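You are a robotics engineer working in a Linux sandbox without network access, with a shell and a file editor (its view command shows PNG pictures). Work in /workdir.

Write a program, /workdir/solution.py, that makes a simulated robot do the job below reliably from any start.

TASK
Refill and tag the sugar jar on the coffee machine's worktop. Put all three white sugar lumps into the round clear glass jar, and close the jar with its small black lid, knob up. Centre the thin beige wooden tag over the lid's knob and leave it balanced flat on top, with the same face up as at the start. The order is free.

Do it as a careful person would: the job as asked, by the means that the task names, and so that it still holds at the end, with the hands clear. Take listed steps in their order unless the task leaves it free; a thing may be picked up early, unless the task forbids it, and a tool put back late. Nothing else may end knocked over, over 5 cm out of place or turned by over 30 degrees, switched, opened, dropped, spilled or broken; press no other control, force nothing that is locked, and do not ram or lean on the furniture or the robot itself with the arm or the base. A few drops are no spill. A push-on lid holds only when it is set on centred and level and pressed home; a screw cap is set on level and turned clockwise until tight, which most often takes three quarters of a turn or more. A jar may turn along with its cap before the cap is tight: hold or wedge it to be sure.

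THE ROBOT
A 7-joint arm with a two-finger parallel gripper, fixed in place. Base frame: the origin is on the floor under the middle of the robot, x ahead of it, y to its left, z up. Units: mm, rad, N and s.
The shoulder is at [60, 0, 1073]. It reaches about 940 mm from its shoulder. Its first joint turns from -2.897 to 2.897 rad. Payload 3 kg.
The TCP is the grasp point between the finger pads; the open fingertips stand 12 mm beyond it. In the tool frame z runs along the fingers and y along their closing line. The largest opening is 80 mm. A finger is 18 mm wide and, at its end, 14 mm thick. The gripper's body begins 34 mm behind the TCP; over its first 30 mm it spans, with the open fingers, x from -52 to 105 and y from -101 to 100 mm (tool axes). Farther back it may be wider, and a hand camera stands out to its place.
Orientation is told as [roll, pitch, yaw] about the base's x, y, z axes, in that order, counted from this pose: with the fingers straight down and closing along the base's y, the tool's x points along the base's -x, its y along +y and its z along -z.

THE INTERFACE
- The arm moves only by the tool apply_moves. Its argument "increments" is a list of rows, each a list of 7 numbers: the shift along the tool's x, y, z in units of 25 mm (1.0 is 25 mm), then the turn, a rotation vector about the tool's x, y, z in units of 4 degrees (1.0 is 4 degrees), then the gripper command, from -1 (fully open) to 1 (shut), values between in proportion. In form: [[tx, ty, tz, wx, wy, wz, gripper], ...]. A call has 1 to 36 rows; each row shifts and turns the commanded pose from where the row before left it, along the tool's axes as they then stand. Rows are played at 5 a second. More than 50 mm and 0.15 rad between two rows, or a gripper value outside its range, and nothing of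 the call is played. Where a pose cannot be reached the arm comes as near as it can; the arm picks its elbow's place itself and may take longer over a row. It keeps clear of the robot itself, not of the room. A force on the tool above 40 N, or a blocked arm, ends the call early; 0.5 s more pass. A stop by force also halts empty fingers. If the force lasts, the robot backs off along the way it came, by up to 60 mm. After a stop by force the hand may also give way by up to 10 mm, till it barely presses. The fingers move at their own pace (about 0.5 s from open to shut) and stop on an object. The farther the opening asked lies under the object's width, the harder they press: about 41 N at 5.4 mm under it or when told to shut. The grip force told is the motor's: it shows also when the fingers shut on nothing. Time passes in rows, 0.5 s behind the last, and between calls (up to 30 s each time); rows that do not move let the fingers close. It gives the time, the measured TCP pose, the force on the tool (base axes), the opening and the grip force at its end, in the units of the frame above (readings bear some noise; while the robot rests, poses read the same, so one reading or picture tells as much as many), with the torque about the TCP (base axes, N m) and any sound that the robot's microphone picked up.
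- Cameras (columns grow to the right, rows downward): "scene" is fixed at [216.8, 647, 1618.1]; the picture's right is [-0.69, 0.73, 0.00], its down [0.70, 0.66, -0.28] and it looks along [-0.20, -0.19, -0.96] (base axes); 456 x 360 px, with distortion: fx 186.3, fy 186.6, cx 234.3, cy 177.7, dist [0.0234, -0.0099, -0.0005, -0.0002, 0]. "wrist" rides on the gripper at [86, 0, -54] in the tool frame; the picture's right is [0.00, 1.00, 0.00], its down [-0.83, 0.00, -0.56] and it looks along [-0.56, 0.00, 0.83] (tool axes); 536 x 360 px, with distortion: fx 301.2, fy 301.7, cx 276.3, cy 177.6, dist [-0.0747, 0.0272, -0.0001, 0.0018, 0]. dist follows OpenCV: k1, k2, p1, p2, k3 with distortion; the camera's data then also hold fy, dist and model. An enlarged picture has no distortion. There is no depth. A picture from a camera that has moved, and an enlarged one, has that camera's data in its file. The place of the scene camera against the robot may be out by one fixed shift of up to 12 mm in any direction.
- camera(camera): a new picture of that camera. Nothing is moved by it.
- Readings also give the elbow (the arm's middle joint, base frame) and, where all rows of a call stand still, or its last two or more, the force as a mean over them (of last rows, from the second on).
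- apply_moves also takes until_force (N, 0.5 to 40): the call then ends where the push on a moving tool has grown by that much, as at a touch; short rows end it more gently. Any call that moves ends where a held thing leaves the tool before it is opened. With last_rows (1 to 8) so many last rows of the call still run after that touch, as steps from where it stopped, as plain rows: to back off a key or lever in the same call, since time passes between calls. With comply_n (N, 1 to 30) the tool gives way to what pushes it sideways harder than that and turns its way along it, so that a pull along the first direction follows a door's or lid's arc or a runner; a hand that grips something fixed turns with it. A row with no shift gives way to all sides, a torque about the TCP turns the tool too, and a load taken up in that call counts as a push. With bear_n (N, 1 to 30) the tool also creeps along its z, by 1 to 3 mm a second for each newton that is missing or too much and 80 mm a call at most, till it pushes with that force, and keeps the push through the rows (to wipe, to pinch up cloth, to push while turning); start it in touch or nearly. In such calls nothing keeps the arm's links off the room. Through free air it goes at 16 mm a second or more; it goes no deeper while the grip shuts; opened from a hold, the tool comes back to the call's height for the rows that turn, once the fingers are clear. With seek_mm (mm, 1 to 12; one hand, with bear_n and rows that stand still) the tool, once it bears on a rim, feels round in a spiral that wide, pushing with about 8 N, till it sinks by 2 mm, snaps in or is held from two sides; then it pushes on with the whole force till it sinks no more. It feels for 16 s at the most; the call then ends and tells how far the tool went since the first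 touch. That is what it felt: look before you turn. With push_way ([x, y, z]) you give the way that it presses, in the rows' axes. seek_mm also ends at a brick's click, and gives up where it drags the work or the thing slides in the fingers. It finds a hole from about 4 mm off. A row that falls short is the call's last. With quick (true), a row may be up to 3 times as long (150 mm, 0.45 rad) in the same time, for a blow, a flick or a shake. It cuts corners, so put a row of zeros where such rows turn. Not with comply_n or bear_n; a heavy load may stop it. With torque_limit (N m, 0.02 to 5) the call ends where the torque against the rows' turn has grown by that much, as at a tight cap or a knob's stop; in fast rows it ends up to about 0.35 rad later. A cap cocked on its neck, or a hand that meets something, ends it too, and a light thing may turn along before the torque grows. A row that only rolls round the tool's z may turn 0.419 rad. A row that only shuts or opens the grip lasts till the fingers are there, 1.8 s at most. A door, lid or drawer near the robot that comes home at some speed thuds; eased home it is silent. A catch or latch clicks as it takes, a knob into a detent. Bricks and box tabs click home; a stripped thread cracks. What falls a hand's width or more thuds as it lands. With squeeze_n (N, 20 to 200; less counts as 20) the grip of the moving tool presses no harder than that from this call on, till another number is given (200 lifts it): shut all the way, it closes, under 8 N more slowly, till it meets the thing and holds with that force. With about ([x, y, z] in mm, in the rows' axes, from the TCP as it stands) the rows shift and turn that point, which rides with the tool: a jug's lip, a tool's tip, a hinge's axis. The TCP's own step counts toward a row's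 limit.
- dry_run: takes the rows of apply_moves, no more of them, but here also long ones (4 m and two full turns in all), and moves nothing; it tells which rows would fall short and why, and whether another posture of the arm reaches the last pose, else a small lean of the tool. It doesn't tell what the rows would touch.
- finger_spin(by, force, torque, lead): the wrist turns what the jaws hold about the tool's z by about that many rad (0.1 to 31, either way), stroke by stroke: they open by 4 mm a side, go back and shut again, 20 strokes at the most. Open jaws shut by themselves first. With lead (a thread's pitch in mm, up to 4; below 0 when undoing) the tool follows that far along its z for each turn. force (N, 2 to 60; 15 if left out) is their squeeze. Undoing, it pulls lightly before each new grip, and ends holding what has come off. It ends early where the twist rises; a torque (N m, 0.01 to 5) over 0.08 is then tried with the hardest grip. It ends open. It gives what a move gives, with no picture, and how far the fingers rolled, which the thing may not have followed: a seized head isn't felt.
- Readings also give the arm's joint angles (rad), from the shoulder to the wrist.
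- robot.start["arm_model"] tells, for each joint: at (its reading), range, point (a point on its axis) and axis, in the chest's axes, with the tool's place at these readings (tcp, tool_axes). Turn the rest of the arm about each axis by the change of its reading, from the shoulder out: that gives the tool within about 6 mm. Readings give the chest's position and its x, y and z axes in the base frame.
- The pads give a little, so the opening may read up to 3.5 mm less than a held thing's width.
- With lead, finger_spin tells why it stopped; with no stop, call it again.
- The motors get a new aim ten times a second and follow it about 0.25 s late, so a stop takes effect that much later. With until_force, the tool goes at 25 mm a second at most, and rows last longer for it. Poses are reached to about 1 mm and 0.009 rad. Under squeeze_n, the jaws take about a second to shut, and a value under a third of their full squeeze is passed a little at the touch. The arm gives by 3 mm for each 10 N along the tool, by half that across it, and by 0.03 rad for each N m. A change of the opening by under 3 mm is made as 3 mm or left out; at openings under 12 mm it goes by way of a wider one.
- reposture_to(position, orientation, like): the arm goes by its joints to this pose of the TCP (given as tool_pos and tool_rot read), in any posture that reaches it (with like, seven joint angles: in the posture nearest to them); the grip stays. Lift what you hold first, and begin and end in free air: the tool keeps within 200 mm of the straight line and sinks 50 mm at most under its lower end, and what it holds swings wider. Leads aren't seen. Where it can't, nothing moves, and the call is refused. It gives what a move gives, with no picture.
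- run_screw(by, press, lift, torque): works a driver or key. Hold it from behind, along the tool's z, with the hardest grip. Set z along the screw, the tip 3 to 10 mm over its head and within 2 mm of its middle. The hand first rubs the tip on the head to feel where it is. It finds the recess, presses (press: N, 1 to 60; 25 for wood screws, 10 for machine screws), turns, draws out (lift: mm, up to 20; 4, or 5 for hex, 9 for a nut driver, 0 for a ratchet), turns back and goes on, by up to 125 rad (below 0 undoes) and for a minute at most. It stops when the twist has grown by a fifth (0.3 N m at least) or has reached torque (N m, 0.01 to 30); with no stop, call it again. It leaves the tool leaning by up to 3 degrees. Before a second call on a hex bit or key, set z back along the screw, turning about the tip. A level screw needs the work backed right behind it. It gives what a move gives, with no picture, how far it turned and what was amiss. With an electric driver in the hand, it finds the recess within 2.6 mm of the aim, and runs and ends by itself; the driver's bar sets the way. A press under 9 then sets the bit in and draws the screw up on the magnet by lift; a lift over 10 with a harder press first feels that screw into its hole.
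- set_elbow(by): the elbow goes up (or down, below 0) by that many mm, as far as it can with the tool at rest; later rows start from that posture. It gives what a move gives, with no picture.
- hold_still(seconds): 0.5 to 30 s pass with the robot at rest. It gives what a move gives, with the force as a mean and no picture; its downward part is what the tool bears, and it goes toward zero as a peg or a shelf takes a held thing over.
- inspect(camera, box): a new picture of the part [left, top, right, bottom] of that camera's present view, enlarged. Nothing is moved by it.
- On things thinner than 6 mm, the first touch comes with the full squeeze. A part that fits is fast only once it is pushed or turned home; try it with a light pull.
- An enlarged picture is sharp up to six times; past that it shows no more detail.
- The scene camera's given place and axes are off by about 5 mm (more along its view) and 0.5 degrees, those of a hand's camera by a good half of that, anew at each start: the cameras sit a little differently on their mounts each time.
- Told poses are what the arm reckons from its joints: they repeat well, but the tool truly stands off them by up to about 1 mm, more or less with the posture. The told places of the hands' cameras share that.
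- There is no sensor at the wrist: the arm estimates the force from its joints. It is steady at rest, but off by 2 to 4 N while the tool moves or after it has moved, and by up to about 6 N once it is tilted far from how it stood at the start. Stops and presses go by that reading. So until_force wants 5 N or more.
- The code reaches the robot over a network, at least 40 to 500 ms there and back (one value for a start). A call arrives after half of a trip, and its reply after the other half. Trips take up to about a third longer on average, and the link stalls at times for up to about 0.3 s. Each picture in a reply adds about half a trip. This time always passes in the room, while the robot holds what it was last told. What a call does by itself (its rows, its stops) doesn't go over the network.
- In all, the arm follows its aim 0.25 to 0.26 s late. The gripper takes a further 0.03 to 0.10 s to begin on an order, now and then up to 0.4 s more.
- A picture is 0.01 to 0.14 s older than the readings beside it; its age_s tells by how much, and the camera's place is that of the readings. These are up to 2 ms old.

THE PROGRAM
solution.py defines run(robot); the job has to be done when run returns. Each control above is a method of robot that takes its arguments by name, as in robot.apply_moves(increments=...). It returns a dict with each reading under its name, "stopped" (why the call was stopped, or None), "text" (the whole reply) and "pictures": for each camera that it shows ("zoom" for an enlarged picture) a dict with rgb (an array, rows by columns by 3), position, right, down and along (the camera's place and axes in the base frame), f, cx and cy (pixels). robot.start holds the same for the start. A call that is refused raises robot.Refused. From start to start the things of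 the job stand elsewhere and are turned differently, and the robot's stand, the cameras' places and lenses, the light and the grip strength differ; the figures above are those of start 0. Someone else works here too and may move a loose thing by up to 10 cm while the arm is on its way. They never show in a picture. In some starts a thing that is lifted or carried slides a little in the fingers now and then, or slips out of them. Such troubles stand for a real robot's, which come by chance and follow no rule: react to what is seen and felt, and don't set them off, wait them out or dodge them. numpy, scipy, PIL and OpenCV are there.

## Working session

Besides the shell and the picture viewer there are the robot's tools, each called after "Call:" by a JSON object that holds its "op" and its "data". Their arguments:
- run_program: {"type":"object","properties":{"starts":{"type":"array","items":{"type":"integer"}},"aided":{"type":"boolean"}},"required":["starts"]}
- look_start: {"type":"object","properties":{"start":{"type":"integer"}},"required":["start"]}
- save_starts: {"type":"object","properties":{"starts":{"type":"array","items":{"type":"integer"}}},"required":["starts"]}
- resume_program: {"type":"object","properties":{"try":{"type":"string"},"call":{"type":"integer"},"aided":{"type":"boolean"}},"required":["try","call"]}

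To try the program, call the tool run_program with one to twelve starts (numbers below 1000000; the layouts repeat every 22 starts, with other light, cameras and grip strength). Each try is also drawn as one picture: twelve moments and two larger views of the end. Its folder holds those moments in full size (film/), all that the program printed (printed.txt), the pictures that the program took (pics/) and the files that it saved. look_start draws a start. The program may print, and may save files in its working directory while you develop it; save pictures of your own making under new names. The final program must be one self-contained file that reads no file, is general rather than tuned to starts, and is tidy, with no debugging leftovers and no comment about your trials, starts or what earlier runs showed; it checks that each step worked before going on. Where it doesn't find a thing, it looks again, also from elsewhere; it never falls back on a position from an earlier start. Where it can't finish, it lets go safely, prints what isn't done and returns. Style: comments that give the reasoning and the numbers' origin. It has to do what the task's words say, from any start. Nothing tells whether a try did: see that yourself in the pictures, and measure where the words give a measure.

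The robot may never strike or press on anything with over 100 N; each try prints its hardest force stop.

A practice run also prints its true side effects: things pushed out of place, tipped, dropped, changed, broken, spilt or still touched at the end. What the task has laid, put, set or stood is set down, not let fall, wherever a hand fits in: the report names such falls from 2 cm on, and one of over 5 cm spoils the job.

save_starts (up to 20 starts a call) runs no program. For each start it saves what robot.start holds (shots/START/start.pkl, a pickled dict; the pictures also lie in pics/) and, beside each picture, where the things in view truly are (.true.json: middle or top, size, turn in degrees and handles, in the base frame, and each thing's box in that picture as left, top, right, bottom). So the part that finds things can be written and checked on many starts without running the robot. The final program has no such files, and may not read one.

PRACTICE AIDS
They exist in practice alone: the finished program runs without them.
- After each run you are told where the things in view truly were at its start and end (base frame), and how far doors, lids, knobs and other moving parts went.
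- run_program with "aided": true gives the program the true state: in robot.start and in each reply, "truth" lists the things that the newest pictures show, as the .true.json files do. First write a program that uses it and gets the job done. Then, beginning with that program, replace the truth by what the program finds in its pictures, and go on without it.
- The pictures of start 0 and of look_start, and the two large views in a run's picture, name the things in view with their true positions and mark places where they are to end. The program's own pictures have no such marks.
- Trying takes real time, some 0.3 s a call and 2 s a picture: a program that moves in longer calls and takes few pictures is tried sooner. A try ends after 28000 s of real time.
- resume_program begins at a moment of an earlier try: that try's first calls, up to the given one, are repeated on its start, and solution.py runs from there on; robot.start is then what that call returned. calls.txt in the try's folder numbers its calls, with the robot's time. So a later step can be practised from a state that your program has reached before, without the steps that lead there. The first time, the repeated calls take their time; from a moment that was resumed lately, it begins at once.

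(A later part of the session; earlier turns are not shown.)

```bash
cd /workdir && cat src/e_see.py
```

```text
# -------------------------------------------------------------------------------------- seeing

class View:
    """A picture of the hand camera. mount holds the TCP's place in the camera's own axes, and
    the turn by which those are off from the told ones; without it the told camera counts."""

    def __init__(self, picture, pose, opening, mount=None):
        self.picture, self.pose, self.opening = picture, pose, opening
        self.rgb = picture["rgb"].astype(np.float32)
        self.grey = self.rgb.mean(2)
        self.focus = np.array([picture["f"], picture.get("fy", picture["f"])])
        self.centre = np.array([picture["cx"], picture["cy"]])
        self.dist = np.array(picture.get("dist", np.zeros(5)), float)
        self.remount(mount)
        # Where the picture shows more than the fingers; 5 px are left for the mount's error.
        self.free = np.zeros(self.grey.shape, np.uint8)
        self.free[3:-3, 3:-3] = 1
        for finger in np.split(fingers(opening), 2):
            for part in (finger[finger[:, 2] > -10], finger[finger[:, 2] < -5]):
                self.cover(part @ axes_of(pose).T + pose[:3])

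    def remount(self, mount):
        told = np.column_stack([self.picture[axis] for axis in ("right", "down", "along")])
        left, _, right = np.linalg.svd(told)
        self.place, self.axes = np.array(self.picture["position"]), left @ right
        if mount is not None:
            self.axes = self.axes @ turn(mount[3:])
            self.place = self.pose[:3] - self.axes @ mount[:3]

    def cover(self, points):
        hull = cv2.convexHull(self.project(points).round().astype(np.int32))
        cv2.fillConvexPoly(self.free, hull, 0)
        cv2.polylines(self.free, [hull], True, 0, 9)

    def past(self, *things):
        """The same view, less what the things hide."""
        view = copy.copy(self)
        view.free = self.free.copy()
        for thing in things:
            points = thing.placed(thing.corners())
            if ((points - self.place) @ self.axes[:, 2]).min() > 5:
                view.cover(points)
        return view

    def project(self, points):
        local = (points - self.place) @ self.axes
        x, y = np.moveaxis(local[..., :2] / np.maximum(local[..., 2:], 1e-2), -1, 0)
        k1, k2, p1, p2, k3 = self.dist
        r2 = np.minimum(x * x + y * y, 3)
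        gain = 1 + r2 * (k1 + r2 * (k2 + r2 * k3))
        bent = [x * gain + 2 * p1 * x * y + p2 * (r2 + 2 * x * x),
                y * gain + 2 * p2 * x * y + p1 * (r2 + 2 * y * y)]
        return (np.stack(bent, -1) * self.focus + self.centre).clip(-1e4, 1e4)

    def rays(self, pixels):
        """Directions in the camera's own axes."""
        flat = cv2.undistortPoints(((pixels - self.centre) / self.focus)[:, None], np.eye(3),
                                   self.dist)[:, 0]
        return np.column_stack([flat, np.ones(len(flat))])

    def sample(self, image, pixels):
        return cv2.remap(image, np.float32(pixels), None, cv2.INTER_LINEAR)

    def flatten(self, grid):
        """The picture on a grid of places, and where the grid is in view."""
        pixels = self.project(grid)
        return self.sample(self.rgb, pixels), self.sample(self.free, pixels) > 0

    def sees(self, points, room, things):
        """Which of the points lie in the picture, with nothing known before them."""
        seen = self.sample(self.free, self.project(points)[None])[0] > 0
        way = self.place - points
        length = np.linalg.norm(way, axis=1)[:, None, None]
        line = points[:, None] + way[:, None] * np.linspace(0, 1, 30)[1:, None] ** 2
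        line += way[:, None] / length * 3
        gaps = [room.distance(line, [Room.TRAY] + Room.BREWER) + 3]
        gaps += [thing.distance(line) for thing in things]
        return seen & (np.min(gaps, axis=(0, 2)) > 0)


def level_grid(frame, u, v, h, mm=1.0):
    """Places on a level plane, for these ranges in a room's axes."""
    across, along = np.meshgrid(np.arange(*u, mm), np.arange(*v, mm))
    return np.stack([across, along, np.full_like(across, h)], -1) @ frame.axes.T + frame.origin


def pattern_axes(half, mm, yaw):
    """The coordinates of a square pattern's pixels, turned by yaw."""
    x, y = np.meshgrid(*[np.arange(-(half // mm), half // mm + 1) * mm] * 2)
    return x * np.cos(yaw) + y * np.sin(yaw), y * np.cos(yaw) - x * np.sin(yaw)


def ripple(view, grid, fine, coarse):
    """The flattened picture's detail between two sizes (in pixels), whatever the light."""
    rgb, seen = view.flatten(grid)
    bright = np.log(rgb.mean(2) + 20)
    detail = cv2.GaussianBlur(bright, (0, 0), fine) - cv2.GaussianBlur(bright, (0, 0), coarse)
    seen = cv2.erode(np.uint8(seen), np.ones((7, 7), np.uint8)) > 0
    return detail * seen, seen


def peak(scores):
    """The highest score, and its (row, column) to a fraction of a pixel."""
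    place = np.array(np.unravel_index(scores.argmax(), scores.shape))
    exact = place.astype(float)
    for axis, step in enumerate(np.eye(2, dtype=int)):
        if 0 < place[axis] < scores.shape[axis] - 1:
            before, top, after = (scores[tuple(place + k * step)] for k in (-1, 0, 1))
            exact[axis] += (before - after) / min(2 * (before - 2 * top + after), -1e-9)
    return scores.max(), exact


def find_grille(views, frame, half, yaws, mm):
    """The room, from the drip grille's ten bright bars, and how well they match (0 to 1).
    The search covers a square about the frame's origin, and these turns from its axes."""
    # The bars are 100 mm long and 11 mm apart; their middle lies 64.5 mm from the tray's front.
    grid = level_grid(frame, (-half, half), (64.5 - half, 64.5 + half), 20.5, mm)
    image = sum(ripple(view, grid, 0.7, 5 / mm)[0].clip(-0.25, 0.25) for view in views)
    # A faint chequer keeps the parts out of view from matching.
    image += np.float32(np.indices(image.shape).sum(0) % 2 - 0.5) * 0.03
    best = (0, None, 0)
    for yaw in yaws:
        u, v = pattern_axes(70, mm, yaw)
        bars = -np.cos(v * 2 * np.pi / 11) * (np.abs(u) < 50) * (np.abs(v) < 55)
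        score, place = peak(cv2.matchTemplate(image, np.float32(bars - bars.mean()),
                                              cv2.TM_CCORR_NORMED))
        if score > best[0]:
            best = (score, place + 70 // mm, yaw)
    score, (row, column), yaw = best
    middle = frame.at(column * mm - half, row * mm + 64.5 - half, 0)
    room = Room(middle, frame.yaw + yaw)
    if room.axes[:, 1] @ middle < 0:    # the wall is on the side away from the robot
        room = Room(middle, room.yaw + np.pi)
    return Room(room.at(0, -64.5, 0), wrap(room.yaw)), score


def solve(misfit, values, spread, scale):
    """Least squares from these values on. Each value is taken to lie within about its spread of
    zero, and misfits well over scale count for little."""
    for _ in range(4):
        miss = misfit(values)
        slope = np.column_stack([misfit(values + step) - miss
                                 for step in np.diag(spread) / 100]) * 100
        weighted = slope.T / (1 + (miss / scale) ** 2)
        values = values - spread * np.linalg.solve(weighted @ slope + np.eye(len(values)),
                                                   weighted @ miss + values / spread)
    return values


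def speckle_pairs(views, room, reach):
    """For each two views, the rays on which both see the same patches of the worktop."""
    grid = level_grid(room, (-285, 340), (-185, 150), 0)
    flat = [ripple(view, grid, 1.2, 8) for view in views]
    half, edge = 20, 20 + reach
    pairs = []
    for i, j in itertools.combinations(range(len(views)), 2):
        matches = []
        for row, column in itertools.product(*(range(edge, n - edge, 25) for n in grid.shape[:2])):
            small = np.s_[row - half:row + half + 1, column - half:column + half + 1]
            large = np.s_[row - edge:row + edge + 1, column - edge:column + edge + 1]
            # Strong contrast comes from things that stand above the worktop.
            if (flat[i][1][small].all() and flat[j][1][large].all()
                    and np.abs(flat[i][0][small]).max() < 0.7):
                score, place = peak(cv2.matchTemplate(flat[j][0][large], flat[i][0][small],
                                                      cv2.TM_CCOEFF_NORMED))
                if score > 0.8 and np.abs(place - reach).max() < reach - 0.5:
                    here = grid[row, column]
                    matches.append((here, here + room.axes[:, :2] @ (place[::-1] - reach)))
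        if matches:
            pairs.append([(view, view.rays(view.project(places))) for view, places
                          in zip((views[i], views[j]), np.swapaxes(matches, 0, 1))])
    return pairs


def calibrate(views, room):
    """The camera's mount and the worktop's height. The fingers in the pictures tell where the
    camera sits; its turn and the height are those at which the views agree on the speckle."""
    seen = []
    for view in views:
        pads = fit(Thing("pads", view.pose[:3], axes_of(view.pose)), [view], room, [],
                   np.array([5, 5, 5, 0.003, 0.0002, 0.0002]), axes_of(view.pose))
        if pads.score > 0.8:
            seen.append((pads.foot - view.place) @ view.axes)
    if not seen:
        raise Trouble("the fingers aren't to be seen")
    tcp = np.median(seen, axis=0)

    def on_top(view, rays, top):
        rays = rays @ view.axes.T
        return (view.place + rays * (top - view.place[2]) / rays[:, 2:])[:, :2].ravel()

    def misfit(values):
        for view in views:
            view.remount(np.r_[tcp, values[:3]])
        top = room.top + values[3]
        # A view's patches share the error of its told pose, so each counts as if 6 mm unsure.
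        return np.concatenate([on_top(*a, top) - on_top(*b, top) for a, b in pairs]) / 6

    values = np.zeros(4)
    for reach in (12, 4):
        pairs = speckle_pairs(views, Room(room.at(0, 0, values[3]), room.yaw), reach)
        if sum(len(pair[0][1]) for pair in pairs) < 60:
            raise Trouble("the views of the worktop don't agree")
        values = solve(misfit, values, np.array([0.004, 0.004, 0.004, 20]), reach / 20)
        misfit(values)
    return np.r_[tcp, values[:3]], room.top + values[3]


def outline(thing, view):
    """Points on the thing's outline in this view and the outline's way there, in its own axes."""
    if thing.kind == "jar":
        points = circle(RIM_R, RIM_H, 72)
        return points, np.cross(UP, points) / RIM_R
    if thing.kind == "pads":
        # Where each dark pad meets its pale finger: along the finger, and across the pad's heel.
        ends = np.array([[[7.7, 9.7, 9], [8.8, 9.7, -4.5]], [[7.5, 8.1, -6.1], [-7.5, 8.1, -6.1]]])
        ends = ends + [0, view.opening / 2, 0]
        ends = np.vstack([ends, ends * [1, -1, 1]])
        return (np.vstack([np.linspace(a, b, 14) for a, b in ends]),
                np.repeat(ends[:, 1] - ends[:, 0], 14, axis=0) / 15)
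    corners = thing.corners()
    pixels = view.project(thing.placed(corners))
    order = cv2.convexHull(np.float32(pixels), returnPoints=False)[:, 0]
    points, ways = [], []
    for a, b in zip(order, np.roll(order, -1)):
        count = int(np.clip(np.linalg.norm(pixels[b] - pixels[a]) / 3, 1, 20))
        way = corners[b] - corners[a]
        points += [corners[a] + way * share for share in np.linspace(0.05, 0.95, count + 2)[1:-1]]
        ways += [way / max(np.linalg.norm(way), 1e-9)] * count
    return np.array(points), np.array(ways)


def find_edges(thing, view, reach, room, others):
    """Looks across the thing's outline, up to reach mm either way, for its edge.
    Returns, for each point in view: the point, the edge's pixel, the normal and the contrast."""
    points, ways = outline(thing, view)
    places = thing.placed(points)
    seen = view.sees(places, room, others) | (thing.kind == "pads")
    if seen.sum() < 5:
        return None
    pixels = view.project(places)
    normals = (view.project(thing.placed(points + ways * 0.1)) - pixels)[:, ::-1] * [1, -1]
    normals /= np.linalg.norm(normals, axis=1)[:, None] + 1e-9
    normals *= np.sign(((pixels - pixels.mean(0)) * normals).sum(1))[:, None]
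    points, pixels, normals = points[seen], pixels[seen], normals[seen]
    scale = view.focus[0] / np.linalg.norm(places.mean(0) - view.place)     # pixels to the mm
    if thing.kind == "jar":
        # The bead shows as a bright line 3.5 mm wide.
        width = max(1.4 * scale, 1.0)
        x = np.arange(-int(width * 12), int(width * 12) + 1) / 4 / width
        kernel = (1 - x * x) * np.exp(-x * x / 2)
    else:
        x = np.arange(-12, 13) / 4
        kernel = x * np.exp(-x * x / 2) * (1 if thing.kind in ("lid", "pads") else -1)
    kernel = (kernel - kernel.mean()) / np.abs(kernel).sum() * 2
    count = int(max(reach * scale, 1.5) * 4)
    offsets = np.arange(-count - len(x) // 2, count + len(x) // 2 + 1) / 4
    lines = pixels[:, None] + normals[:, None] * offsets[:, None]
    profile = view.sample(view.grey, lines)
    if thing.kind == "tag":
        # Its yellow tells it from glass and glare; the root makes light of a side in the shade.
        profile = 14 * np.sqrt((view.sample(view.rgb, lines) @ [1, 0.4, -1.2]).clip(0) + 5) - 30
    windows = np.lib.stride_tricks.sliding_window_view(profile, len(x), axis=1)
    response = windows @ kernel
    best = response.argmax(1)
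    rows = np.arange(len(best))
    contrast = response[rows, best] / (windows.mean(2)[rows, best] + 20)
    contrast[(best == 0) | (best == 2 * count)] = 0
    return points, pixels + normals * (best - count)[:, None] / 4, normals, contrast


# How far a thing that stands flat may be off its guess: shifts along, and turns about, three axes.
STANDING = np.array([6, 6, 0.02, 0.0002, 0.0002, 0.3])


def fit(thing, views, room, others, spread=STANDING, axes=np.eye(3)):
    """The thing moved until its outline lies on the edges in the pictures, with its score."""
    least = {"jar": 0.1, "lid": 0.15}.get(thing.kind, 0.25)     # contrast that counts as an edge
    if thing.size is None:      # a turn of a round thing doesn't show
        spread = np.r_[spread[:5], 0.0002]

    def changed(change):
        return thing.changed(axes @ change[:3], axes @ change[3:])

    def misses(change):
        now = changed(change)
        return [((view.project(now.placed(points)) - pixels) * normals).sum(1)
                for view, points, pixels, normals, _ in marks]

    def misfit(change):
        return np.concatenate([miss * (mark[4] > least)
                               for miss, mark in zip(misses(change), marks)])

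    change = np.zeros(6)
    for span in (6, 3, 1.5, 0.8):
        marks = [(view, find_edges(changed(change), view, span, room, others)) for view in views]
        marks = [(view, *found) for view, found in marks if found]
        if not marks:
            return None
        change = solve(misfit, change, spread, 0.3 + span / 2)
    found = changed(change)
    # A box needs most of its outline in view; of a round thing, an arc tells enough.
    needed = 0.3 if thing.size is None else 0.6
    shares = []
    for miss, (view, points, *_, contrast) in zip(misses(change), marks):
        near = 1.0 + 0.4 * view.focus[0] / np.linalg.norm(found.foot - view.place)
        hits = np.sum((np.abs(miss) < near) & (contrast > least))
        shares.append(hits / max(len(points), needed * len(outline(found, view)[0])))
    # Glare may spoil a view, so the better half of the views tells the score.
    found.score = np.mean(sorted(shares)[len(shares) // 2:])
    return found


def lid_scores(view, grid, mm):
    """The lid is as dark as the worktop, so single edges mislead. It is told by a smooth face
    within a round edge: for each place, the edge's steepness over the face's, as a logarithm."""
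    rgb, seen = view.flatten(grid)
    seen = cv2.erode(np.float32(seen), np.ones((5, 5), np.uint8))
    image = cv2.GaussianBlur(np.log(rgb + 20), (0, 0), 1.2 / mm)
    along_u, along_v = (cv2.Sobel(image, -1, *way) / 8 / mm for way in ((1, 0), (0, 1)))
    u, v = pattern_axes(40, mm, 0)
    radius = np.hypot(u, v)
    edge = np.clip(1 - np.abs(radius - LID_R) / mm, 0, 1)
    face = np.abs(radius - 25) < 8

    def total(values, pattern):
        return cv2.filter2D(np.float32(values * seen), -1, np.float32(pattern / pattern.sum()),
                            borderType=cv2.BORDER_CONSTANT)

    def steepness(slope):
        # The limits keep the grain, and a short piece of a bright edge, from counting for much.
        return np.log(np.sqrt((slope ** 2).mean(2)).clip(max=0.05) + 0.002)

    outer = np.mean([total(steepness(along_u * np.cos(way) + along_v * np.sin(way)),
                           edge * (np.abs(wrap(np.arctan2(v, u) - way, np.pi)) < np.pi / 16))
                     for way in np.arange(8) * np.pi / 8], axis=0)
    inner = total(steepness(np.hypot(along_u, along_v) * 0.7), face)
    edge_seen, face_seen = total(1, edge).clip(0.01), total(1, face).clip(0.01)
    dark = total(rgb.mean(2), face) < 90 * face_seen
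    return (outer / edge_seen - inner / face_seen) * (dark & (edge_seen > 0.6) & (face_seen > 0.6))


def find_lid(views, room, level, near=None):
    """The lid, standing at this height anywhere or else within 10 mm of a thing, as a list."""
    ranges, mm = [(-330, 385), (-230, 300)], 1.5
    if near is not None:
        ranges, mm = [(middle - 52, middle + 52) for middle in room.local(near.foot)[:2]], 0.75
    grid = level_grid(room, *ranges, level + DISC_H[1], mm)
    scores = np.max([lid_scores(view, grid, mm) for view in views], axis=0)
    feet = grid - UP * (level + DISC_H[1])
    scores *= (room.inset(feet) > 0) & (room.distance(feet) > 15)
    if near is not None:
        scores *= np.linalg.norm((feet - near.foot)[..., :2], axis=2) < 10
    score, (row, column) = peak(scores)
    lid = Thing("lid", room.at(ranges[0][0] + column * mm, ranges[1][0] + row * mm, level))
    lid.score = score
    # The lid scores from 1.0 to 1.7, other things up to 0.8.
    return [lid] if score > 0.92 else []


def held_lid_marks(lid, view):
    """The points of the held lid's outline that can be relied on, their ways, and the picture."""
    def toward_camera(points):
        return (lid.placed(points) - lid.foot) @ axes_of(view.pose)[:, 0]

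    disc, ways = outline(lid, view)
    disc = np.vstack([disc + ways * mm for mm in (-2, 0, 2)])
    knob, face = circle(KNOB_R, LID_H - 0.5), circle(26, 12)
    ways = np.vstack([ways, ways, ways, np.cross(UP, knob) / KNOB_R])
    # The fingers leave the disc's near half in view, and between them the far side of the knob.
    used = np.r_[toward_camera(disc) > -12, toward_camera(knob) < -6]
    # With bright parts cut off, the jar's rim draws no more than a speckle does.
    face = view.project(lid.placed(face[toward_camera(face) > 5]))
    shade = np.median(view.sample(view.grey, face[None]))
    image = np.minimum(view.grey, 1.5 * shade + 10) / (shade + 20)
    return np.vstack([disc, knob])[used], ways[used], image


def held_tag_marks(tag, view):
    """The same for the tag. The wall may be as bright as it is, but is less yellow."""
    yellow = view.rgb @ np.float32([2, 0.8, -2.8]) / (view.grey + view.grey.mean())
    return *outline(tag, view), yellow


def match_held(thing, view):
    """The thing in the fingers, from its whole outline tried at all small slides and swings."""
    axes = axes_of(view.pose)
    points, ways, image = (held_lid_marks if thing.kind == "lid" else held_tag_marks)(thing, view)
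    pixels = view.project(thing.placed(points))
    used = view.sample(view.free, pixels[None])[0] > 0
    normals = (view.project(thing.placed(points + ways * 0.1)) - pixels)[used, ::-1] * [1, -1]
    normals /= np.linalg.norm(normals, axis=1)[:, None]
    x, y, z = ((thing.placed(points[used]) - view.pose[:3]) @ axes).T
    best = np.zeros(3)      # the slide along the tool's x and z, and the swing
    for blur, step, counts in ((1.5, 1, (12, 8, 9)), (1, 0.3, (7, 7, 7))):
        smooth = cv2.GaussianBlur(image, (0, 0), blur)
        slopes = np.dstack([cv2.Sobel(smooth, -1, 1, 0), cv2.Sobel(smooth, -1, 0, 1)]) * blur / 3.2
        changes = np.array(list(itertools.product(*(range(-n, n + 1) for n in counts))))
        changes = best + changes * [0.8, 0.8, 0.025] * step
        along, down, swing = changes.T[..., None]
        moved = np.stack([np.cos(swing) * x + np.sin(swing) * z + along, y + 0 * swing,
                          np.cos(swing) * z - np.sin(swing) * x + down], -1)
        across = view.sample(slopes, view.project(moved @ axes.T + view.pose[:3])) * normals
        scores = np.sqrt(np.abs(across.sum(-1))).mean(1)
        best = changes[scores.argmax()]
    swing = axes[:, 1] * best[2]
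    arm = thing.foot - view.pose[:3]
    found = thing.changed(turn(swing) @ arm - arm + axes @ [best[0], 0, best[1]], swing)
    found.score = scores.max()
    return found


# For each kind: the height above its foot at which it is looked for, and the turns to try.
SEARCH = {"lump": (8, [0]), "tag": (4, np.arange(0, np.pi, 0.175)), "jar": (RIM_H, [0]),
          "coaster": (COASTER_H, [0])}


def contrast_pattern(kind, yaw, mm):
    """Weights for the kind's bright parts, less those for the dark ones next to them."""
    u, v = pattern_axes({"lump": 24, "coaster": 68}.get(kind, 54), mm, yaw)
    radius = np.hypot(u, v)
    if kind == "lump":
        bright, dark = radius < 7, np.abs(radius - 20) < 3
    elif kind == "tag":
        outside = np.maximum(np.abs(u) - TAG[0] / 2, np.abs(v) - TAG[1] / 2)
        bright, dark = np.abs(outside + 5) < 3, np.abs(outside - 5) < 3
    elif kind == "jar":
        bright, dark = np.abs(radius - RIM_R) < 2, np.abs(np.abs(radius - RIM_R) - 5) < 1.5
    else:
        bright, dark = np.abs(radius - COASTER_R + 5) < 3, np.abs(radius - COASTER_R - 6) < 3
    return np.float32(bright / bright.sum() - dark / dark.sum())


def propose(kind, view, room, level, count):
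    """Where in this view the kind, standing at this height, looks likeliest to be."""
    mm = 1.5
    height, yaws = SEARCH[kind]
    grid = level_grid(room, (-350, 400), (-250, 300), level + height, mm)
    rgb, seen = view.flatten(grid)
    bright = np.log(rgb[..., 2 if kind == "lump" else 0] + 20)
    bright[~seen] = np.log(60)      # about the worktop's own brightness
    scores = np.array([cv2.filter2D(bright, -1, contrast_pattern(kind, yaw, mm)) for yaw in yaws])
    best = scores.max(0) * (room.inset(grid) > 8)
    found = []
    for _ in range(count):
        row, column = np.unravel_index(best.argmax(), best.shape)
        if best[row, column] < (0.15 if kind == "jar" else 0.4):
            break
        yaw = room.yaw + yaws[scores[:, row, column].argmax()]
        found.append(Thing(kind, grid[row, column] - UP * height, turn(UP * yaw)))
        cv2.circle(best, (int(column), int(row)), int(14 / mm), 0, -1)
    return found


def fit_lump(lump, views, room, others):
    """The best fit among the lump's turns, standing flat or on its side."""
    fits = []
    for size, yaws in ((LUMP, (0, 0.52, 1.05)), (LUMP[[0, 2, 1]], (0, 0.79, 1.57, 2.36))):
        for yaw in yaws:
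            guess = Thing("lump", lump.foot, turn(UP * (lump.yaw + yaw)), size)
            fits.append(fit(guess, views, room, others))
        best = max(fits, key=lambda found: found.score if found else 0)
        if best is None or not 0.45 < best.score < 0.9:
            break
    return best


SURE = {"lump": 0.7, "tag": 0.6, "jar": 0.55, "lid": 0.55, "coaster": 0.6}


def find(kind, views, room, others, level=0.0):
    """All things of this kind that stand at this height in the views, the surest first."""
    found, tried = [], []
    for view in views:
        for guess in propose(kind, view, room, level, 8 if kind == "lump" else 3):
            if (any(guess.apart(thing) < 4 for thing in tried)
                    or any(guess.apart(thing) < 12 for thing in found)):
                continue
            tried.append(guess)
            thing = (fit_lump if kind == "lump" else fit)(guess, views, room, others)
            if thing and thing.score > SURE[kind] and all(thing.apart(old) > 10 for old in found):
                found.append(thing)
    return sorted(found, key=lambda thing: -thing.score)
```

```bash
cd /workdir && ls runs | tail -20; for s in 55 58 65; do echo "== $s"; grep -n "left the tool\|TRUTH\|Setback\|take:\|approach" runs/015_start$s/dbg.txt | cut -c1-200 | head -60; done
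```

```text
011_start13
011_start19
011_start2
011_start8
012_start6
013_start6
014_start28
014_start6
015_start46
015_start49
015_start51
015_start52
015_start55
015_start56
015_start57
015_start58
015_start59
015_start62
015_start63
015_start65
== 55
4:[28|8|62s] approach: [-159.5 -165.9   15.8] [-13.4  -5.7   0. ] open 30 q3 0.85
7:[43|10|84s] take: lump w 15.4
8:[44|10|86s] approach: [ -12.  -129.3   83. ] [0. 0. 0.] open 30 q3 0.65
9:  TRUTH in hand: lump [ 0.1 -0.3 17.9] tilt 6 w 15.4 (look 11)
11:  TRUTH in hand: lump [ 0.1 -0.1 18.4] tilt 6 w 15.4 (look 12)
14:[62|13|113s] approach: [-129.4   70.4   17.1] [89.9 17.2  0. ] open 30 q3 0.21
17:[81|15|146s] take: lump w 15.4
18:[82|15|152s] approach: [ -12.3 -129.2   83. ] [0. 0. 0.] open 30 q3 0.14
21:[96|17|171s] approach: [-260.3 -168.7   15. ] [-34.3   0.    0. ] open 30 q3 0.26
22:  TRUTH new place: lump [   5.  -117.7    4.9] tilt 90 (look 18)
23:  TRUTH new place: lump [ -20.5 -120.5    4.9] tilt 180 (look 18)
26:[109|19|192s] take: lump w 15.4
27:[110|19|195s] approach: [ -12.5 -129.1   83. ] [0. 0. 0.] open 30 q3 0.11
28:  TRUTH in hand: lump [ 0.  -0.5 17.3] tilt 0 w 15.4 (look 20)
30:  TRUTH in hand: lump [ 0.6  0.2 17.5] tilt 0 w 15.4 (look 21)
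32:  TRUTH new place: lump [ -15.5 -135.4    4.9] tilt 180 (look 22)
33:  TRUTH new place: lump [ -26.1 -113.5    4.9] tilt 180 (look 22)
35:[133|24|236s] approach: [260.2  -0.9  40. ] [0. 0. 0.] open 36 q3 -0.14
38:  [148] stop: stopped in row 5: the held thing left the tool; the commanded pose is  [643.3, 347.1, 987.1] w 0.0 []
39:Setback: the arm stopped in row 5: the held thing left the tool; the commanded pose is now the measured one.
41:[161|29|284s] approach: [260.9  -0.9  40. ] [0. 0. 0.] open 36 q3 -0.10
44:[176|31|304s] take: lid w 17.1
45:[177|31|309s] approach: [ -12.6 -129.3  121.2] [0.  0.  0.1] open 36 q3 0.16
46:  TRUTH in hand: lid [ 0.8 -0.1 34.6] tilt 0 w 17.1 (look 32)
50:  TRUTH in hand: lid [ 0.4  0.1 33.8] tilt 0 w 17.1 (look 33)
55:  TRUTH new place: lid [ -12.7 -129.7   87.9] tilt 0 (look 34)
57:[193|34|330s] approach: [ 204.4 -129.2   15. ] [43.5  0.   0. ] open 62 q3 -0.04
61:[210|36|354s] take: tag w 47.1
62:  [211] stop: stopped in row 10: the held thing left the tool; the commanded pose is [359.2, 449.0, 1079.8] w 30.8 []
63:Setback: the arm stopped in row 10: the held thing left the tool; the commanded pose is now the measured one.
65:  TRUTH new place: tag [ 337.2 -221.2 -916.1] tilt 67 (look 37)
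68:Setback: the tag isn't to be seen.
71:Setback: the tag isn't to be seen.
74:Setback: the tag isn't to be seen.
77:Setback: the tag isn't to be seen.
80:Setback: the tag isn't to be seen.
== 58
4:[20|5|50s] approach: [-149.4 -140.1   17.6] [ 54.7 -22.9   0. ] open 30 q3 -0.06
7:[33|7|71s] take: lump w 15.5
8:[34|7|75s] approach: [-242.  -122.4   83. ] [0. 0. 0.] open 30 q3 0.15
9:  TRUTH in hand: lump [ 2.   0.3 20.8] tilt 23 w 15.5 (look 8)
11:  TRUTH in hand: lump [ 2.5 -0.2 20.6] tilt 23 w 15.5 (look 9)
13:[46|9|93s] approach: [ -27.8 -170.8   15. ] [37.  0.  0.] open 30 q3 -0.02
14:  TRUTH new place: lump [-242.3 -132.5    6. ] tilt 0 (look 10)
17:[61|11|116s] take: lump w 15.5
18:[62|11|119s] approach: [-242.  -122.1   83. ] [0. 0. 0.] open 30 q3 0.14
19:  TRUTH in hand: lump [-0.8 -0.1 14.9] tilt 0 w 15.5 (look 12)
21:  TRUTH in hand: lump [-0.3  0.1 14.2] tilt 0 w 15.5 (look 13)
23:[74|13|139s] approach: [ 264.  -120.6   15. ] [6.1 0.  0. ] open 30 q3 -0.34
26:[89|15|162s] take: lump w 15.5
27:[90|15|167s] approach: [-242.  -121.7   83. ] [0. 0. 0.] open 30 q3 0.18
28:  TRUTH new place: lump [-221.9 -106.3    6. ] tilt 180 (look 16)
29:  TRUTH in hand: lump [-0.3  0.2 14.8] tilt 0 w 15.5 (look 16)
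31:  TRUTH in hand: lump [ 0.4 -0.1 15. ] tilt 0 w 15.5 (look 17)
33:  TRUTH new place: lump [-239.5 -135.3    6. ] tilt 0 (look 18)
34:  TRUTH new place: lump [-251.6 -112.     6. ] tilt 180 (look 18)
36:[113|20|208s] approach: [260.4   0.3  40. ] [0. 0. 0.] open 36 q3 -0.33
39:  [128] stop: stopped in row 5: the held thing left the tool; the commanded pose is  [573.0, 347.2, 985.7] w 0.0 []
40:Setback: the arm stopped in row 5: the held thing left the tool; the commanded pose is now the measured one.
41:  TRUTH new place: lid [265.6  -1.5   8. ] tilt 0 (look 23)
43:[141|25|259s] approach: [264.8  -2.9  40. ] [0. 0. 0.] open 36 q3 -0.37
46:[156|27|281s] take: lid w 17.3
47:[157|27|286s] approach: [-242.3 -122.   121.2] [0.  0.1 0.2] open 36 q3 0.08
48:  TRUTH in hand: lid [ 1.1  0.3 32.6] tilt 0 w 17.3 (look 28)
52:  TRUTH in hand: lid [ 0.1  0.2 32.7] tilt 0 w 17.3 (look 29)
57:  TRUTH new place: lid [-242.4 -121.2   89. ] tilt 0 (look 30)
59:[173|30|311s] approach: [133.8 -87.   15. ] [-61.2   0.    0. ] open 62 q3 -0.17
63:[190|32|337s] take: tag w 47.2
64:  [191] stop: stopped in row 16: the held thing left the tool; the commanded pose is [164.8, 579.4, 1076.7] w 29.9 ['heard: thud']
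65:Setback: the arm stopped in row 16: the held thing left the tool; the commanded pose is now the measured one.
66:  TRUTH new place: tag [-158.9 -125.2   -0. ] tilt 0 (look 33)
68:[203|35|370s] approach: [-247.  -138.4   78. ] [163.   0.   0.] open 75 q3 0.29
69:  TRUTH new place: lump [-235.3 -119.8    6. ] tilt 0 (look 37)
70:  TRUTH new place: jar [-237.5 -106.3   -0. ] tilt 0 (look 37)
71:  TRUTH new place: lump [-216.3  -90.7    6. ] tilt 180 (look 37)
72:  TRUTH new place: lump [-246.   -96.5    6. ] tilt 180 (look 37)
73:  TRUTH new place: lid [-238.2 -107.    89. ] tilt 0 (look 37)
76:[229|39|425s] approach: [-241.7 -123.9   78. ] [167.3   0.    0. ] open 75 q3 0.52
77:  TRUTH new place: lump [-232.5 -105.6    6. ] tilt 0 (look 41)
78:  TRUTH new place: jar [-235.4  -91.5   -0. ] tilt 0 (look 41)
79:  TRUTH new place: lump [-214.2  -75.9    6. ] tilt 180 (look 41)
80:  TRUTH new place: lump [-243.9  -81.6    6. ] tilt 180 (look 41)
81:  TRUTH new place: lid [-235.4  -92.9   89. ] tilt 0 (look 41)
85:[261|44|479s] approach: [-164.3 -155.5   17.6] [ 10.6 -22.9   0. ] open 72 q3 0.38
89:[280|46|507s] take: tag w 47.2
90:[281|46|510s] approach: [   0.  -149.1   14.7] [  0.  -22.9  -0. ] open 61.2 q3 0.20
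91:  TRUTH new place: lump [-236.8 -108.5    6. ] tilt 0 (look 47)
92:  TRUTH new place: jar [-238.2  -94.3   -0. ] tilt 0 (look 47)
93:  TRUTH new place: lump [-217.1  -80.1    6. ] tilt 180 (look 47)
94:  TRUTH new place: lump [-246.7  -84.4    6. ] tilt 180 (look 47)
95:  TRUTH new place: lid [-239.6  -95.7   89. ] tilt 0 (look 47)
96:  TRUTH in hand: tag [-16.2  -2.9  53.9] tilt 20 w 47.2 (look 47)
99:  TRUTH new place: tag [   1.5 -111.2   -0. ] tilt 0 (look 48)
101:Setback: the hand finds no room at the tag.
104:[323|57|601s] approach: [   1.4 -110.7   15. ] [-1.8  0.   0. ] open 62 q3 0.08
108:[340|59|626s] take: tag w 47.2
109:[341|59|629s] approach: [-239.3  -95.6  137.2] [ 0. -0. -0.] open 62 q3 0.31
== 65
4:[20|5|60s] approach: [-244.2 -165.8   15. ] [-35.6   0.    0. ] open 30 q3 0.66
7:[35|7|88s] take: lump w 15.4
8:[36|7|91s] approach: [-180.7    6.5   83. ] [-22.5   0.    0. ] open 30 q3 0.55
9:  TRUTH in hand: lump [ 0.2 -0.1 18.6] tilt 0 w 15.4 (look 8)
11:  TRUTH in hand: lump [-0.1  0.1 18.9] tilt 0 w 15.4 (look 9)
13:[49|9|129s] approach: [118.3  81.3  18. ] [-115.4   40.1    0. ] open 30 q3 0.27
14:  TRUTH new place: lump [-195.4    5.3    5.1] tilt 0 (look 10)
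17:[62|11|155s] take: lump w 15.4
18:[64|11|165s] approach: [-180.4    6.2   83. ] [-22.5   0.    0. ] open 30 q3 0.52
19:  TRUTH in hand: lump [-2.8 -0.5 24.8] tilt 40 w 15.4 (look 12)
21:  TRUTH in hand: lump [-3.3 -0.7 25.1] tilt 40 w 15.4 (look 13)
23:[78|13|193s] approach: [ 139.5 -156.7   15. ] [4.5 0.  0. ] open 30 q3 0.21
24:  TRUTH new place: lump [-206.     3.2    5.1] tilt 0 (look 14)
25:  TRUTH new place: lump [-189.1   24.4    5.1] tilt 90 (look 14)
28:[93|15|222s] take: lump w 15.4
29:[94|15|227s] approach: [-180.8    6.2   83. ] [-22.5   0.    0. ] open 30 q3 0.50
30:  TRUTH in hand: lump [-0.6  0.2 18.3] tilt 0 w 15.4 (look 16)
32:  TRUTH in hand: lump [ 0.   0.5 19. ] tilt 0 w 15.4 (look 17)
34:  TRUTH new place: lump [-180.6    1.8    5.1] tilt 0 (look 18)
37:[119|21|280s] approach: [260.3  -0.9  40. ] [0. 0. 0.] open 36 q3 -0.27
40:[134|23|308s] take: lid w 17.3
41:[135|23|315s] approach: [-181.1    7.5  121.6] [-22.5  -0.1   0.4] open 36 q3 0.13
42:  TRUTH in hand: lid [-0.7 -0.  33.3] tilt 0 w 17.3 (look 24)
46:  TRUTH in hand: lid [-0.5  0.5 33.4] tilt 0 w 17.3 (look 25)
51:  TRUTH new place: lid [-180.6    7.5   88.1] tilt 0 (look 26)
53:[151|26|346s] approach: [146.  -19.5  15. ] [-18.9   0.    0. ] open 62 q3 -0.11
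57:  [172] stop: stopped in row 19: the held thing left the tool; the commanded pose is [463.2, 329.0, 1061.0] w 24.0 ['heard: thud']
58:Setback: the arm stopped in row 19: the held thing left the tool; the commanded pose is now the measured one.
59:  TRUTH new place: tag [145.6 -90.1  -0.9] tilt 0 (look 29)
61:[185|31|416s] approach: [145.9 -89.8  15. ] [-20.6   0.    0. ] open 62 q3 -0.09
65:[204|33|451s] take: tag w 47.0
66:[205|33|456s] approach: [-180.9    7.4  136.7] [-45.    0.2   0. ] open 62 q3 0.23
67:  TRUTH in hand: tag [-0.1 -0.  13.2] tilt 0 w 47.0 (look 34)
71:  TRUTH in hand: tag [-0.7 -0.1 12.4] tilt 0 w 47.0 (look 35)
77:  TRUTH in hand: tag [-0.9 -0.5 12.7] tilt 0 w 47.0 (look 36)
```

```bash
cd /workdir && sed -n '1,3p;55,70p' runs/015_start55/dbg.txt | cut -c1-260; grep -n "^2[01][0-9]\b" runs/015_start55/calls.txt | sed -n 8,16p | cut -c1-250; ls runs/015_start55 runs/015_start55/film
```

```text
[17|5|22s] take_stock: jar[ -12.4 -129.5   -0. ] y-0 t0.0 s1.00; lid[262.   -1.1   8. ] y45 t0.0 s1.49; coaster[262.4   0.1  -0. ] y0 t0.0 s0.92; tag[ 205.1 -130.     0. ] y134 t0.0 s0.97; lump[-126.7   70.3   -0. ] y-1 t0.0 s1.00; lump[-160.9 -165.    -0. ] y
[26|8|38s] take_stock: jar[ -12.  -129.3    0. ] y-0 t0.0 s1.00; lid[259.7  -0.6   8. ] y45 t0.0 s1.53; coaster[260.7   0.5   0. ] y0 t0.0 s0.92; tag[ 204.1 -128.8    0. ] y133 t0.0 s0.97; lump[-159.3 -165.2   -0. ] y-13 t0.0 s1.00; lump[-127.    70.4    0. ] 
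[26|8|38s] find_room: [459.7 530.8 916.1] -44.95 mount [ 0.5 38.9 92.2] [-0.09, 0.22, 0.11]
  TRUTH new place: lid [ -12.7 -129.7   87.9] tilt 0 (look 34)
[191|34|325s] measure_jar: True lid[ -13.  -129.5   89. ] y45 t0.0 s0.58 err[-0.   0.4  1.1] truetilt 0
[193|34|330s] approach: [ 204.4 -129.2   15. ] [43.5  0.   0. ] open 62 q3 -0.04
[195|35|331s] confirm: tag[ 203.8 -129.     0. ] y133 t0.0 s0.98 err[-0.2  0.5  1.1] truetilt 0
[201|36|340s] confirm: tag[ 203.5 -128.6    0. ] y133 t0.0 s0.99 err[-0.1  1.   1.1] truetilt 0
  [208] stop: stopped in row 5: the force on the tool changed by as much as was aske [512.9, 296.4, 928.3] w 62.1 []
[210|36|354s] take: tag w 47.1
  [211] stop: stopped in row 10: the held thing left the tool; the commanded pose is [359.2, 449.0, 1079.8] w 30.8 []
Setback: the arm stopped in row 10: the held thing left the tool; the commanded pose is now the measured one.
  [212] stop: None [359.3, 449.0, 1079.7] w 0.0 ['heard: thud, thud']
  TRUTH new place: tag [ 337.2 -221.2 -916.1] tilt 67 (look 37)
[221|39|369s] take_stock: jar[ -12.7 -129.2   -0. ] y45 t0.0 s0.00; lid[ -12.7 -129.2   89. ] y45 t0.0 s0.63; coaster[260.2   0.3  -0. ] y0 t0.0 s0.86
[230|42|386s] take_stock: jar[ -13.1 -129.3   -0. ] y45 t0.0 s0.00; lid[ -13.1 -129.3   89. ] y45 t0.0 s0.71; coaster[260.1   0.4  -0. ] y0 t0.0 s0.96
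Setback: the tag isn't to be seen.
[240|45|410s] take_stock: jar[ -12.7 -129.3   -0. ] y45 t0.0 s0.00; lid[ -12.7 -129.3   89. ] y45 t0.0 s0.64; coaster[260.    0.2  -0. ] y0 t0.0 s0.84
[249|48|426s] take_stock: jar[ -13.  -129.3   -0. ] y45 t0.0 s0.00; lid[ -13.  -129.3   89. ] y45 t0.0 s0.72; coaster[260.1   0.4  -0. ] y0 t0.0 s0.98
207:207 346.4 s hold_still
208:208 348.1 s apply_moves
209:209 350.6 s apply_moves
210:210 354.0 s apply_moves
211:211 356.5 s apply_moves
212:212 357.6 s hold_still
213:213 360.1 s apply_moves
214:214 361.2 s hold_still
215:215 361.2 s camera
runs/015_start55:
calls.txt
dbg.txt
film
film.png
log.pkl
pics
printed.txt
solution.py

runs/015_start55/film:
00_0s.png
01_30s.png
02_69s.png
03_92s.png
04_119s.png
05_155s.png
06_192s.png
07_243s.png
08_310s.png
09_384s.png
10_492s.png
11_592s.png
```

```bash
cd /workdir && for d in runs/*; do f=$d/dbg.txt; [ -f $f ] || f=$d/printed.txt; [ -f $f ] || continue; echo "$(basename $d): $(grep -E "take: |left the tool;|slipped" $f | grep -v "^Setback: the arm" | sed -E 's/.*take: ([a-z]+) w.*/\1/; s/.*stopped in row ([0-9]+): the held.* w ([0-9.]+).*/DROP(r\1,w\2)/; s/.*the ([a-z]+) has slipped.*/SLIP(\1)/' | tr '\n' ' ')"; done
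```

```text
004_start0: 
005_start8: 
006_start10: 
007_start10: stopped in row 2: the held thing left the tool; the commanded pose is now the measured one 
008_start0: lump lump lump lid 
008_start10: lump 
008_start12: lump lump lump lid 
008_start3: lump lump lump lid 
009_start1: lump lump lump lid 
009_start10: lump lump lump lid tag 
009_start3: lump lump lump lid tag 
010_start1: lump lump lump lid tag 
010_start10: lump lump lump lid DROP(r10,w42.2) tag DROP(r7,w26.2) DROP(r12,w34.1) tag 
010_start8: lump lump lump lid lid lid lid lid lid 
010_start9: lump lump lump lid tag 
011_start13: lid 
011_start19: lid lid DROP(r5,w0.0) Stopped: the arm stopped in row 5: the held thing left the tool; the commanded pose is now the measured one. 
011_start2: lid lid lid 
011_start8: lid lid lid 
013_start6: lump lump lump lid tag DROP(r13,w25.4) tag 
014_start28: lump lump lump lump lid tag 
014_start6: lump lump lump lid tag DROP(r16,w18.9) tag tag 
015_start46: lump lump lump lid tag 
015_start49: lump lump lump lid tag tag 
015_start51: lump lump lump lid tag 
015_start52: lump lump lump lid tag 
015_start55: lump lump lump DROP(r5,w0.0) lid tag DROP(r10,w30.8) 
015_start56: lump lump lump lid tag 
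015_start57: lump lump lump lid tag 
015_start58: lump lump lump DROP(r5,w0.0) lid tag DROP(r16,w29.9) tag tag 
015_start59: lump lump lump lid tag 
015_start62: lump lump lump lid tag 
015_start63: lump lump lump lid tag 
015_start65: lump lump lump lid DROP(r19,w24.0) tag 
```

```bash
cd /workdir && for d in runs/01[345]*; do echo "$(basename $d): $(grep -E "TRUTH in hand|take: |left the tool;" $d/dbg.txt | grep -v "^Setback" | sed -E 's/.*take: ([a-z]+) w.*/\n   \1:/; s/.*TRUTH in hand: [a-z]+ \[ *([^]]*)\] tilt ([0-9]+).*/(\1 t\2)/; s/.*stopped in row ([0-9]+): the held.*/DROP/' | tr -s ' ' | tr '\n' ' ' | tr -s ' ')"; done | cut -c1-700
```

```text
013_start6:  lump: (0.8 0.3 16. t0) (1.1 0.4 15.5 t0) lump: (1.1 0.7 15.8 t0) (0.9 0.3 16.1 t0) lump: (1.3 0.6 20.7 t18) (0.9 0.4 21.3 t18) lid: (2.2 1.1 34.8 t0) (2.2 0.7 34.9 t0) tag: (3.5 0.4 19.5 t4) (3.9 0. 27.4 t13) DROP tag: (-0.1 1. 10.9 t0) (1.1 0.9 16.5 t7) (1.2 1. 17.8 t9) (0.6 0.4 18.7 t11) (0.7 0.8 19.2 t11) 
014_start28:  lump: (0.8 0.3 14. t1) (1.1 0. 13.7 t1) lump: (0.2 0. 14.6 t0) (0.2 0.6 15.1 t0) (0.2 0.5 14.4 t0) lump: (0.5 0.3 14.6 t0) (1.1 -0.1 14.2 t0) lump: (-2.2 0.7 22.9 t19) (-2. 0.4 23.4 t19) lid: (4.4 -0.4 32.5 t0) (4.2 0. 32.4 t0) tag: (2.4 0.3 13.3 t0) (1.4 -0.2 12.7 t0) (1.9 0.5 12.8 t0) 
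014_start6:  lump: (1.5 0.3 15. t0) (1.6 0.6 16.8 t0) lump: (0.3 0.5 15.7 t0) (0.6 0.6 16.4 t0) lump: (-1.6 0.6 18.7 t12) (-1.3 1.2 18.7 t12) lid: (0.7 -0. 33.1 t0) (1.3 0.2 34.2 t2) (0.8 0.8 32.7 t1) tag: DROP tag: (-18.5 0.1 23.8 t0) tag: (3. 0.7 14.1 t0) (3.3 -0.2 14.1 t0) (3.6 -0. 13.9 t0) 
015_start46:  lump: (0.7 0. 16.1 t6) (0.6 0.7 16. t6) lump: (0.4 0.5 16.2 t0) (0.6 0.3 15.9 t0) lump: (-3.9 0.4 21.8 t29) (-3.3 0.1 22.5 t29) lid: (0.9 1.1 35.3 t0) (0.5 0.8 35.6 t1) tag: (0.5 0.7 12. t0) (0.7 0.5 12.4 t0) (0.5 0.8 11.9 t0) 
015_start49:  lump: (-1.2 -0.3 19. t12) (-0.6 -0.5 18.9 t12) lump: (-0.5 -0.2 16.2 t0) (-0.2 0.2 15.8 t0) lump: (-0.5 -0.1 15.4 t0) (-0.2 -0.3 15. t0) lid: (0.4 -0.1 32.3 t0) (0.3 0.2 32.5 t0) tag: (-5.7 -0.5 20. t4) tag: (0.4 -0. 12.5 t0) (0.2 0. 12.6 t0) (0.6 0.1 12.5 t0) 
015_start51:  lump: (3.1 0.6 20.6 t23) (2.9 -0.1 20.3 t23) lump: (-0.9 0. 14.7 t0) (-0.8 -0.1 14.9 t0) lump: (0.7 -0.5 17. t6) (0.3 0.2 17.6 t6) lid: (-0.2 -0. 31.9 t0) (1.1 -0.1 32.4 t0) tag: (1. 0.1 12.2 t0) (0.8 0.4 12.6 t0) (0.9 0.3 12.4 t0) 
015_start52:  lump: (1.2 -1.2 19.8 t8) (1.1 -0.7 19.6 t8) lump: (1.4 -0.3 15.8 t8) (0.9 -0.3 16. t8) lump: (4.2 -1.1 21.4 t16) (4.3 -1. 21.5 t16) lid: (-0.1 -1.1 34.7 t1) (-0.5 -0.9 34.7 t1) tag: (-0.5 -0.5 13.1 t0) (-0.7 -0.5 13.6 t0) (0. -1. 13. t0) 
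015_start55:  lump: (0.1 -0.3 17.9 t6) (0.1 -0.1 18.4 t6) lump: lump: (0. -0.5 17.3 t0) (0.6 0.2 17.5 t0) DROP lid: (0.8 -0.1 34.6 t0) (0.4 0.1 33.8 t0) tag: DROP 
015_start56:  lump: (1.1 0.4 14.4 t0) (0.4 0.7 14.1 t0) lump: (0.9 0.5 19.4 t12) (1.7 0.1 19.7 t12) lump: (-0.2 0.2 15. t1) (-0.1 0.5 15.2 t1) lid: (1.5 0.3 32.8 t1) (1.2 0.6 32.5 t0) tag: (0.3 -0.1 12.3 t0) (0.7 0.4 12.4 t0) (0.9 0.3 12.4 t0) 
015_start57:  lump: (1.4 0.6 19.2 t12) (1.1 0.1 19.5 t12) lump: (0.4 0.1 16.9 t0) (0.4 0. 16. t0) lump: (1.7 -0.1 20.3 t22) (1.6 -0.3 21.1 t22) lid: (0.6 0.1 33.8 t1) (-0. -0.4 33.1 t0) tag: (0.9 -0.1 13.2 t0) (0.8 0.4 13.3 t0) (1.2 0.3 12.8 t0) 
015_start58:  lump: (2. 0.3 20.8 t23) (2.5 -0.2 20.6 t23) lump: (-0.8 -0.1 14.9 t0) (-0.3 0.1 14.2 t0) lump: (-0.3 0.2 14.8 t0) (0.4 -0.1 15. t0) DROP lid: (1.1 0.3 32.6 t0) (0.1 0.2 32.7 t0) tag: DROP tag: (-16.2 -2.9 53.9 t20) tag: (0.1 -0.3 12.5 t0) (0.8 -0. 12.4 t1) (0.1 0.4 12.2 t0) 
015_start59:  lump: (3.9 -0.2 20.8 t23) (3. -0.3 21. t23) lump: (1. 0.5 16.3 t0) (0.4 -0.1 16.6 t0) lump: (0.7 0.1 15.2 t1) (1. -0.2 14.5 t1) lid: (-0. -0.3 32.5 t0) (-0.7 -0.5 33.1 t0) tag: (-0.1 0.1 12.2 t0) (0.5 -0. 13.2 t0) (0.6 0.1 12.7 t0) 
015_start62:  lump: (0.3 -0.6 17.5 t0) (0. 0.1 17.3 t0) lump: lump: (0.6 0.4 17.1 t0) (0.2 -0.1 17.2 t0) lid: (-0.3 0.8 32.6 t0) (-0.1 0.4 32.8 t0) tag: (0.8 -0.2 12.5 t0) (0.4 0.2 12.1 t0) (0.8 -0.1 12.1 t0) 
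015_start63:  lump: (0. -0.1 14.7 t0) (-0.2 0. 13.8 t0) lump: (0.1 -0.4 15.8 t0) (0.1 -0.4 16.1 t0) lump: (0.4 -0.2 14.9 t1) (1.2 -0. 15.2 t1) lid: (-0.1 -0.5 33.8 t0) (-0.3 0. 33. t0) tag: (0.2 -0. 12.4 t0) (0. -0.5 12.2 t1) (-0. -0.3 13.1 t1) (-0.5 0.6 12. t0) 
015_start65:  lump: (0.2 -0.1 18.6 t0) (-0.1 0.1 18.9 t0) lump: (-2.8 -0.5 24.8 t40) (-3.3 -0.7 25.1 t40) lump: (-0.6 0.2 18.3 t0) (0. 0.5 19. t0) lid: (-0.7 -0. 33.3 t0) (-0.5 0.5 33.4 t0) DROP tag: (-0.1 -0. 13.2 t0) (-0.7 -0.1 12.4 t0) (-0.9 -0.5 12.7 t0) 
```

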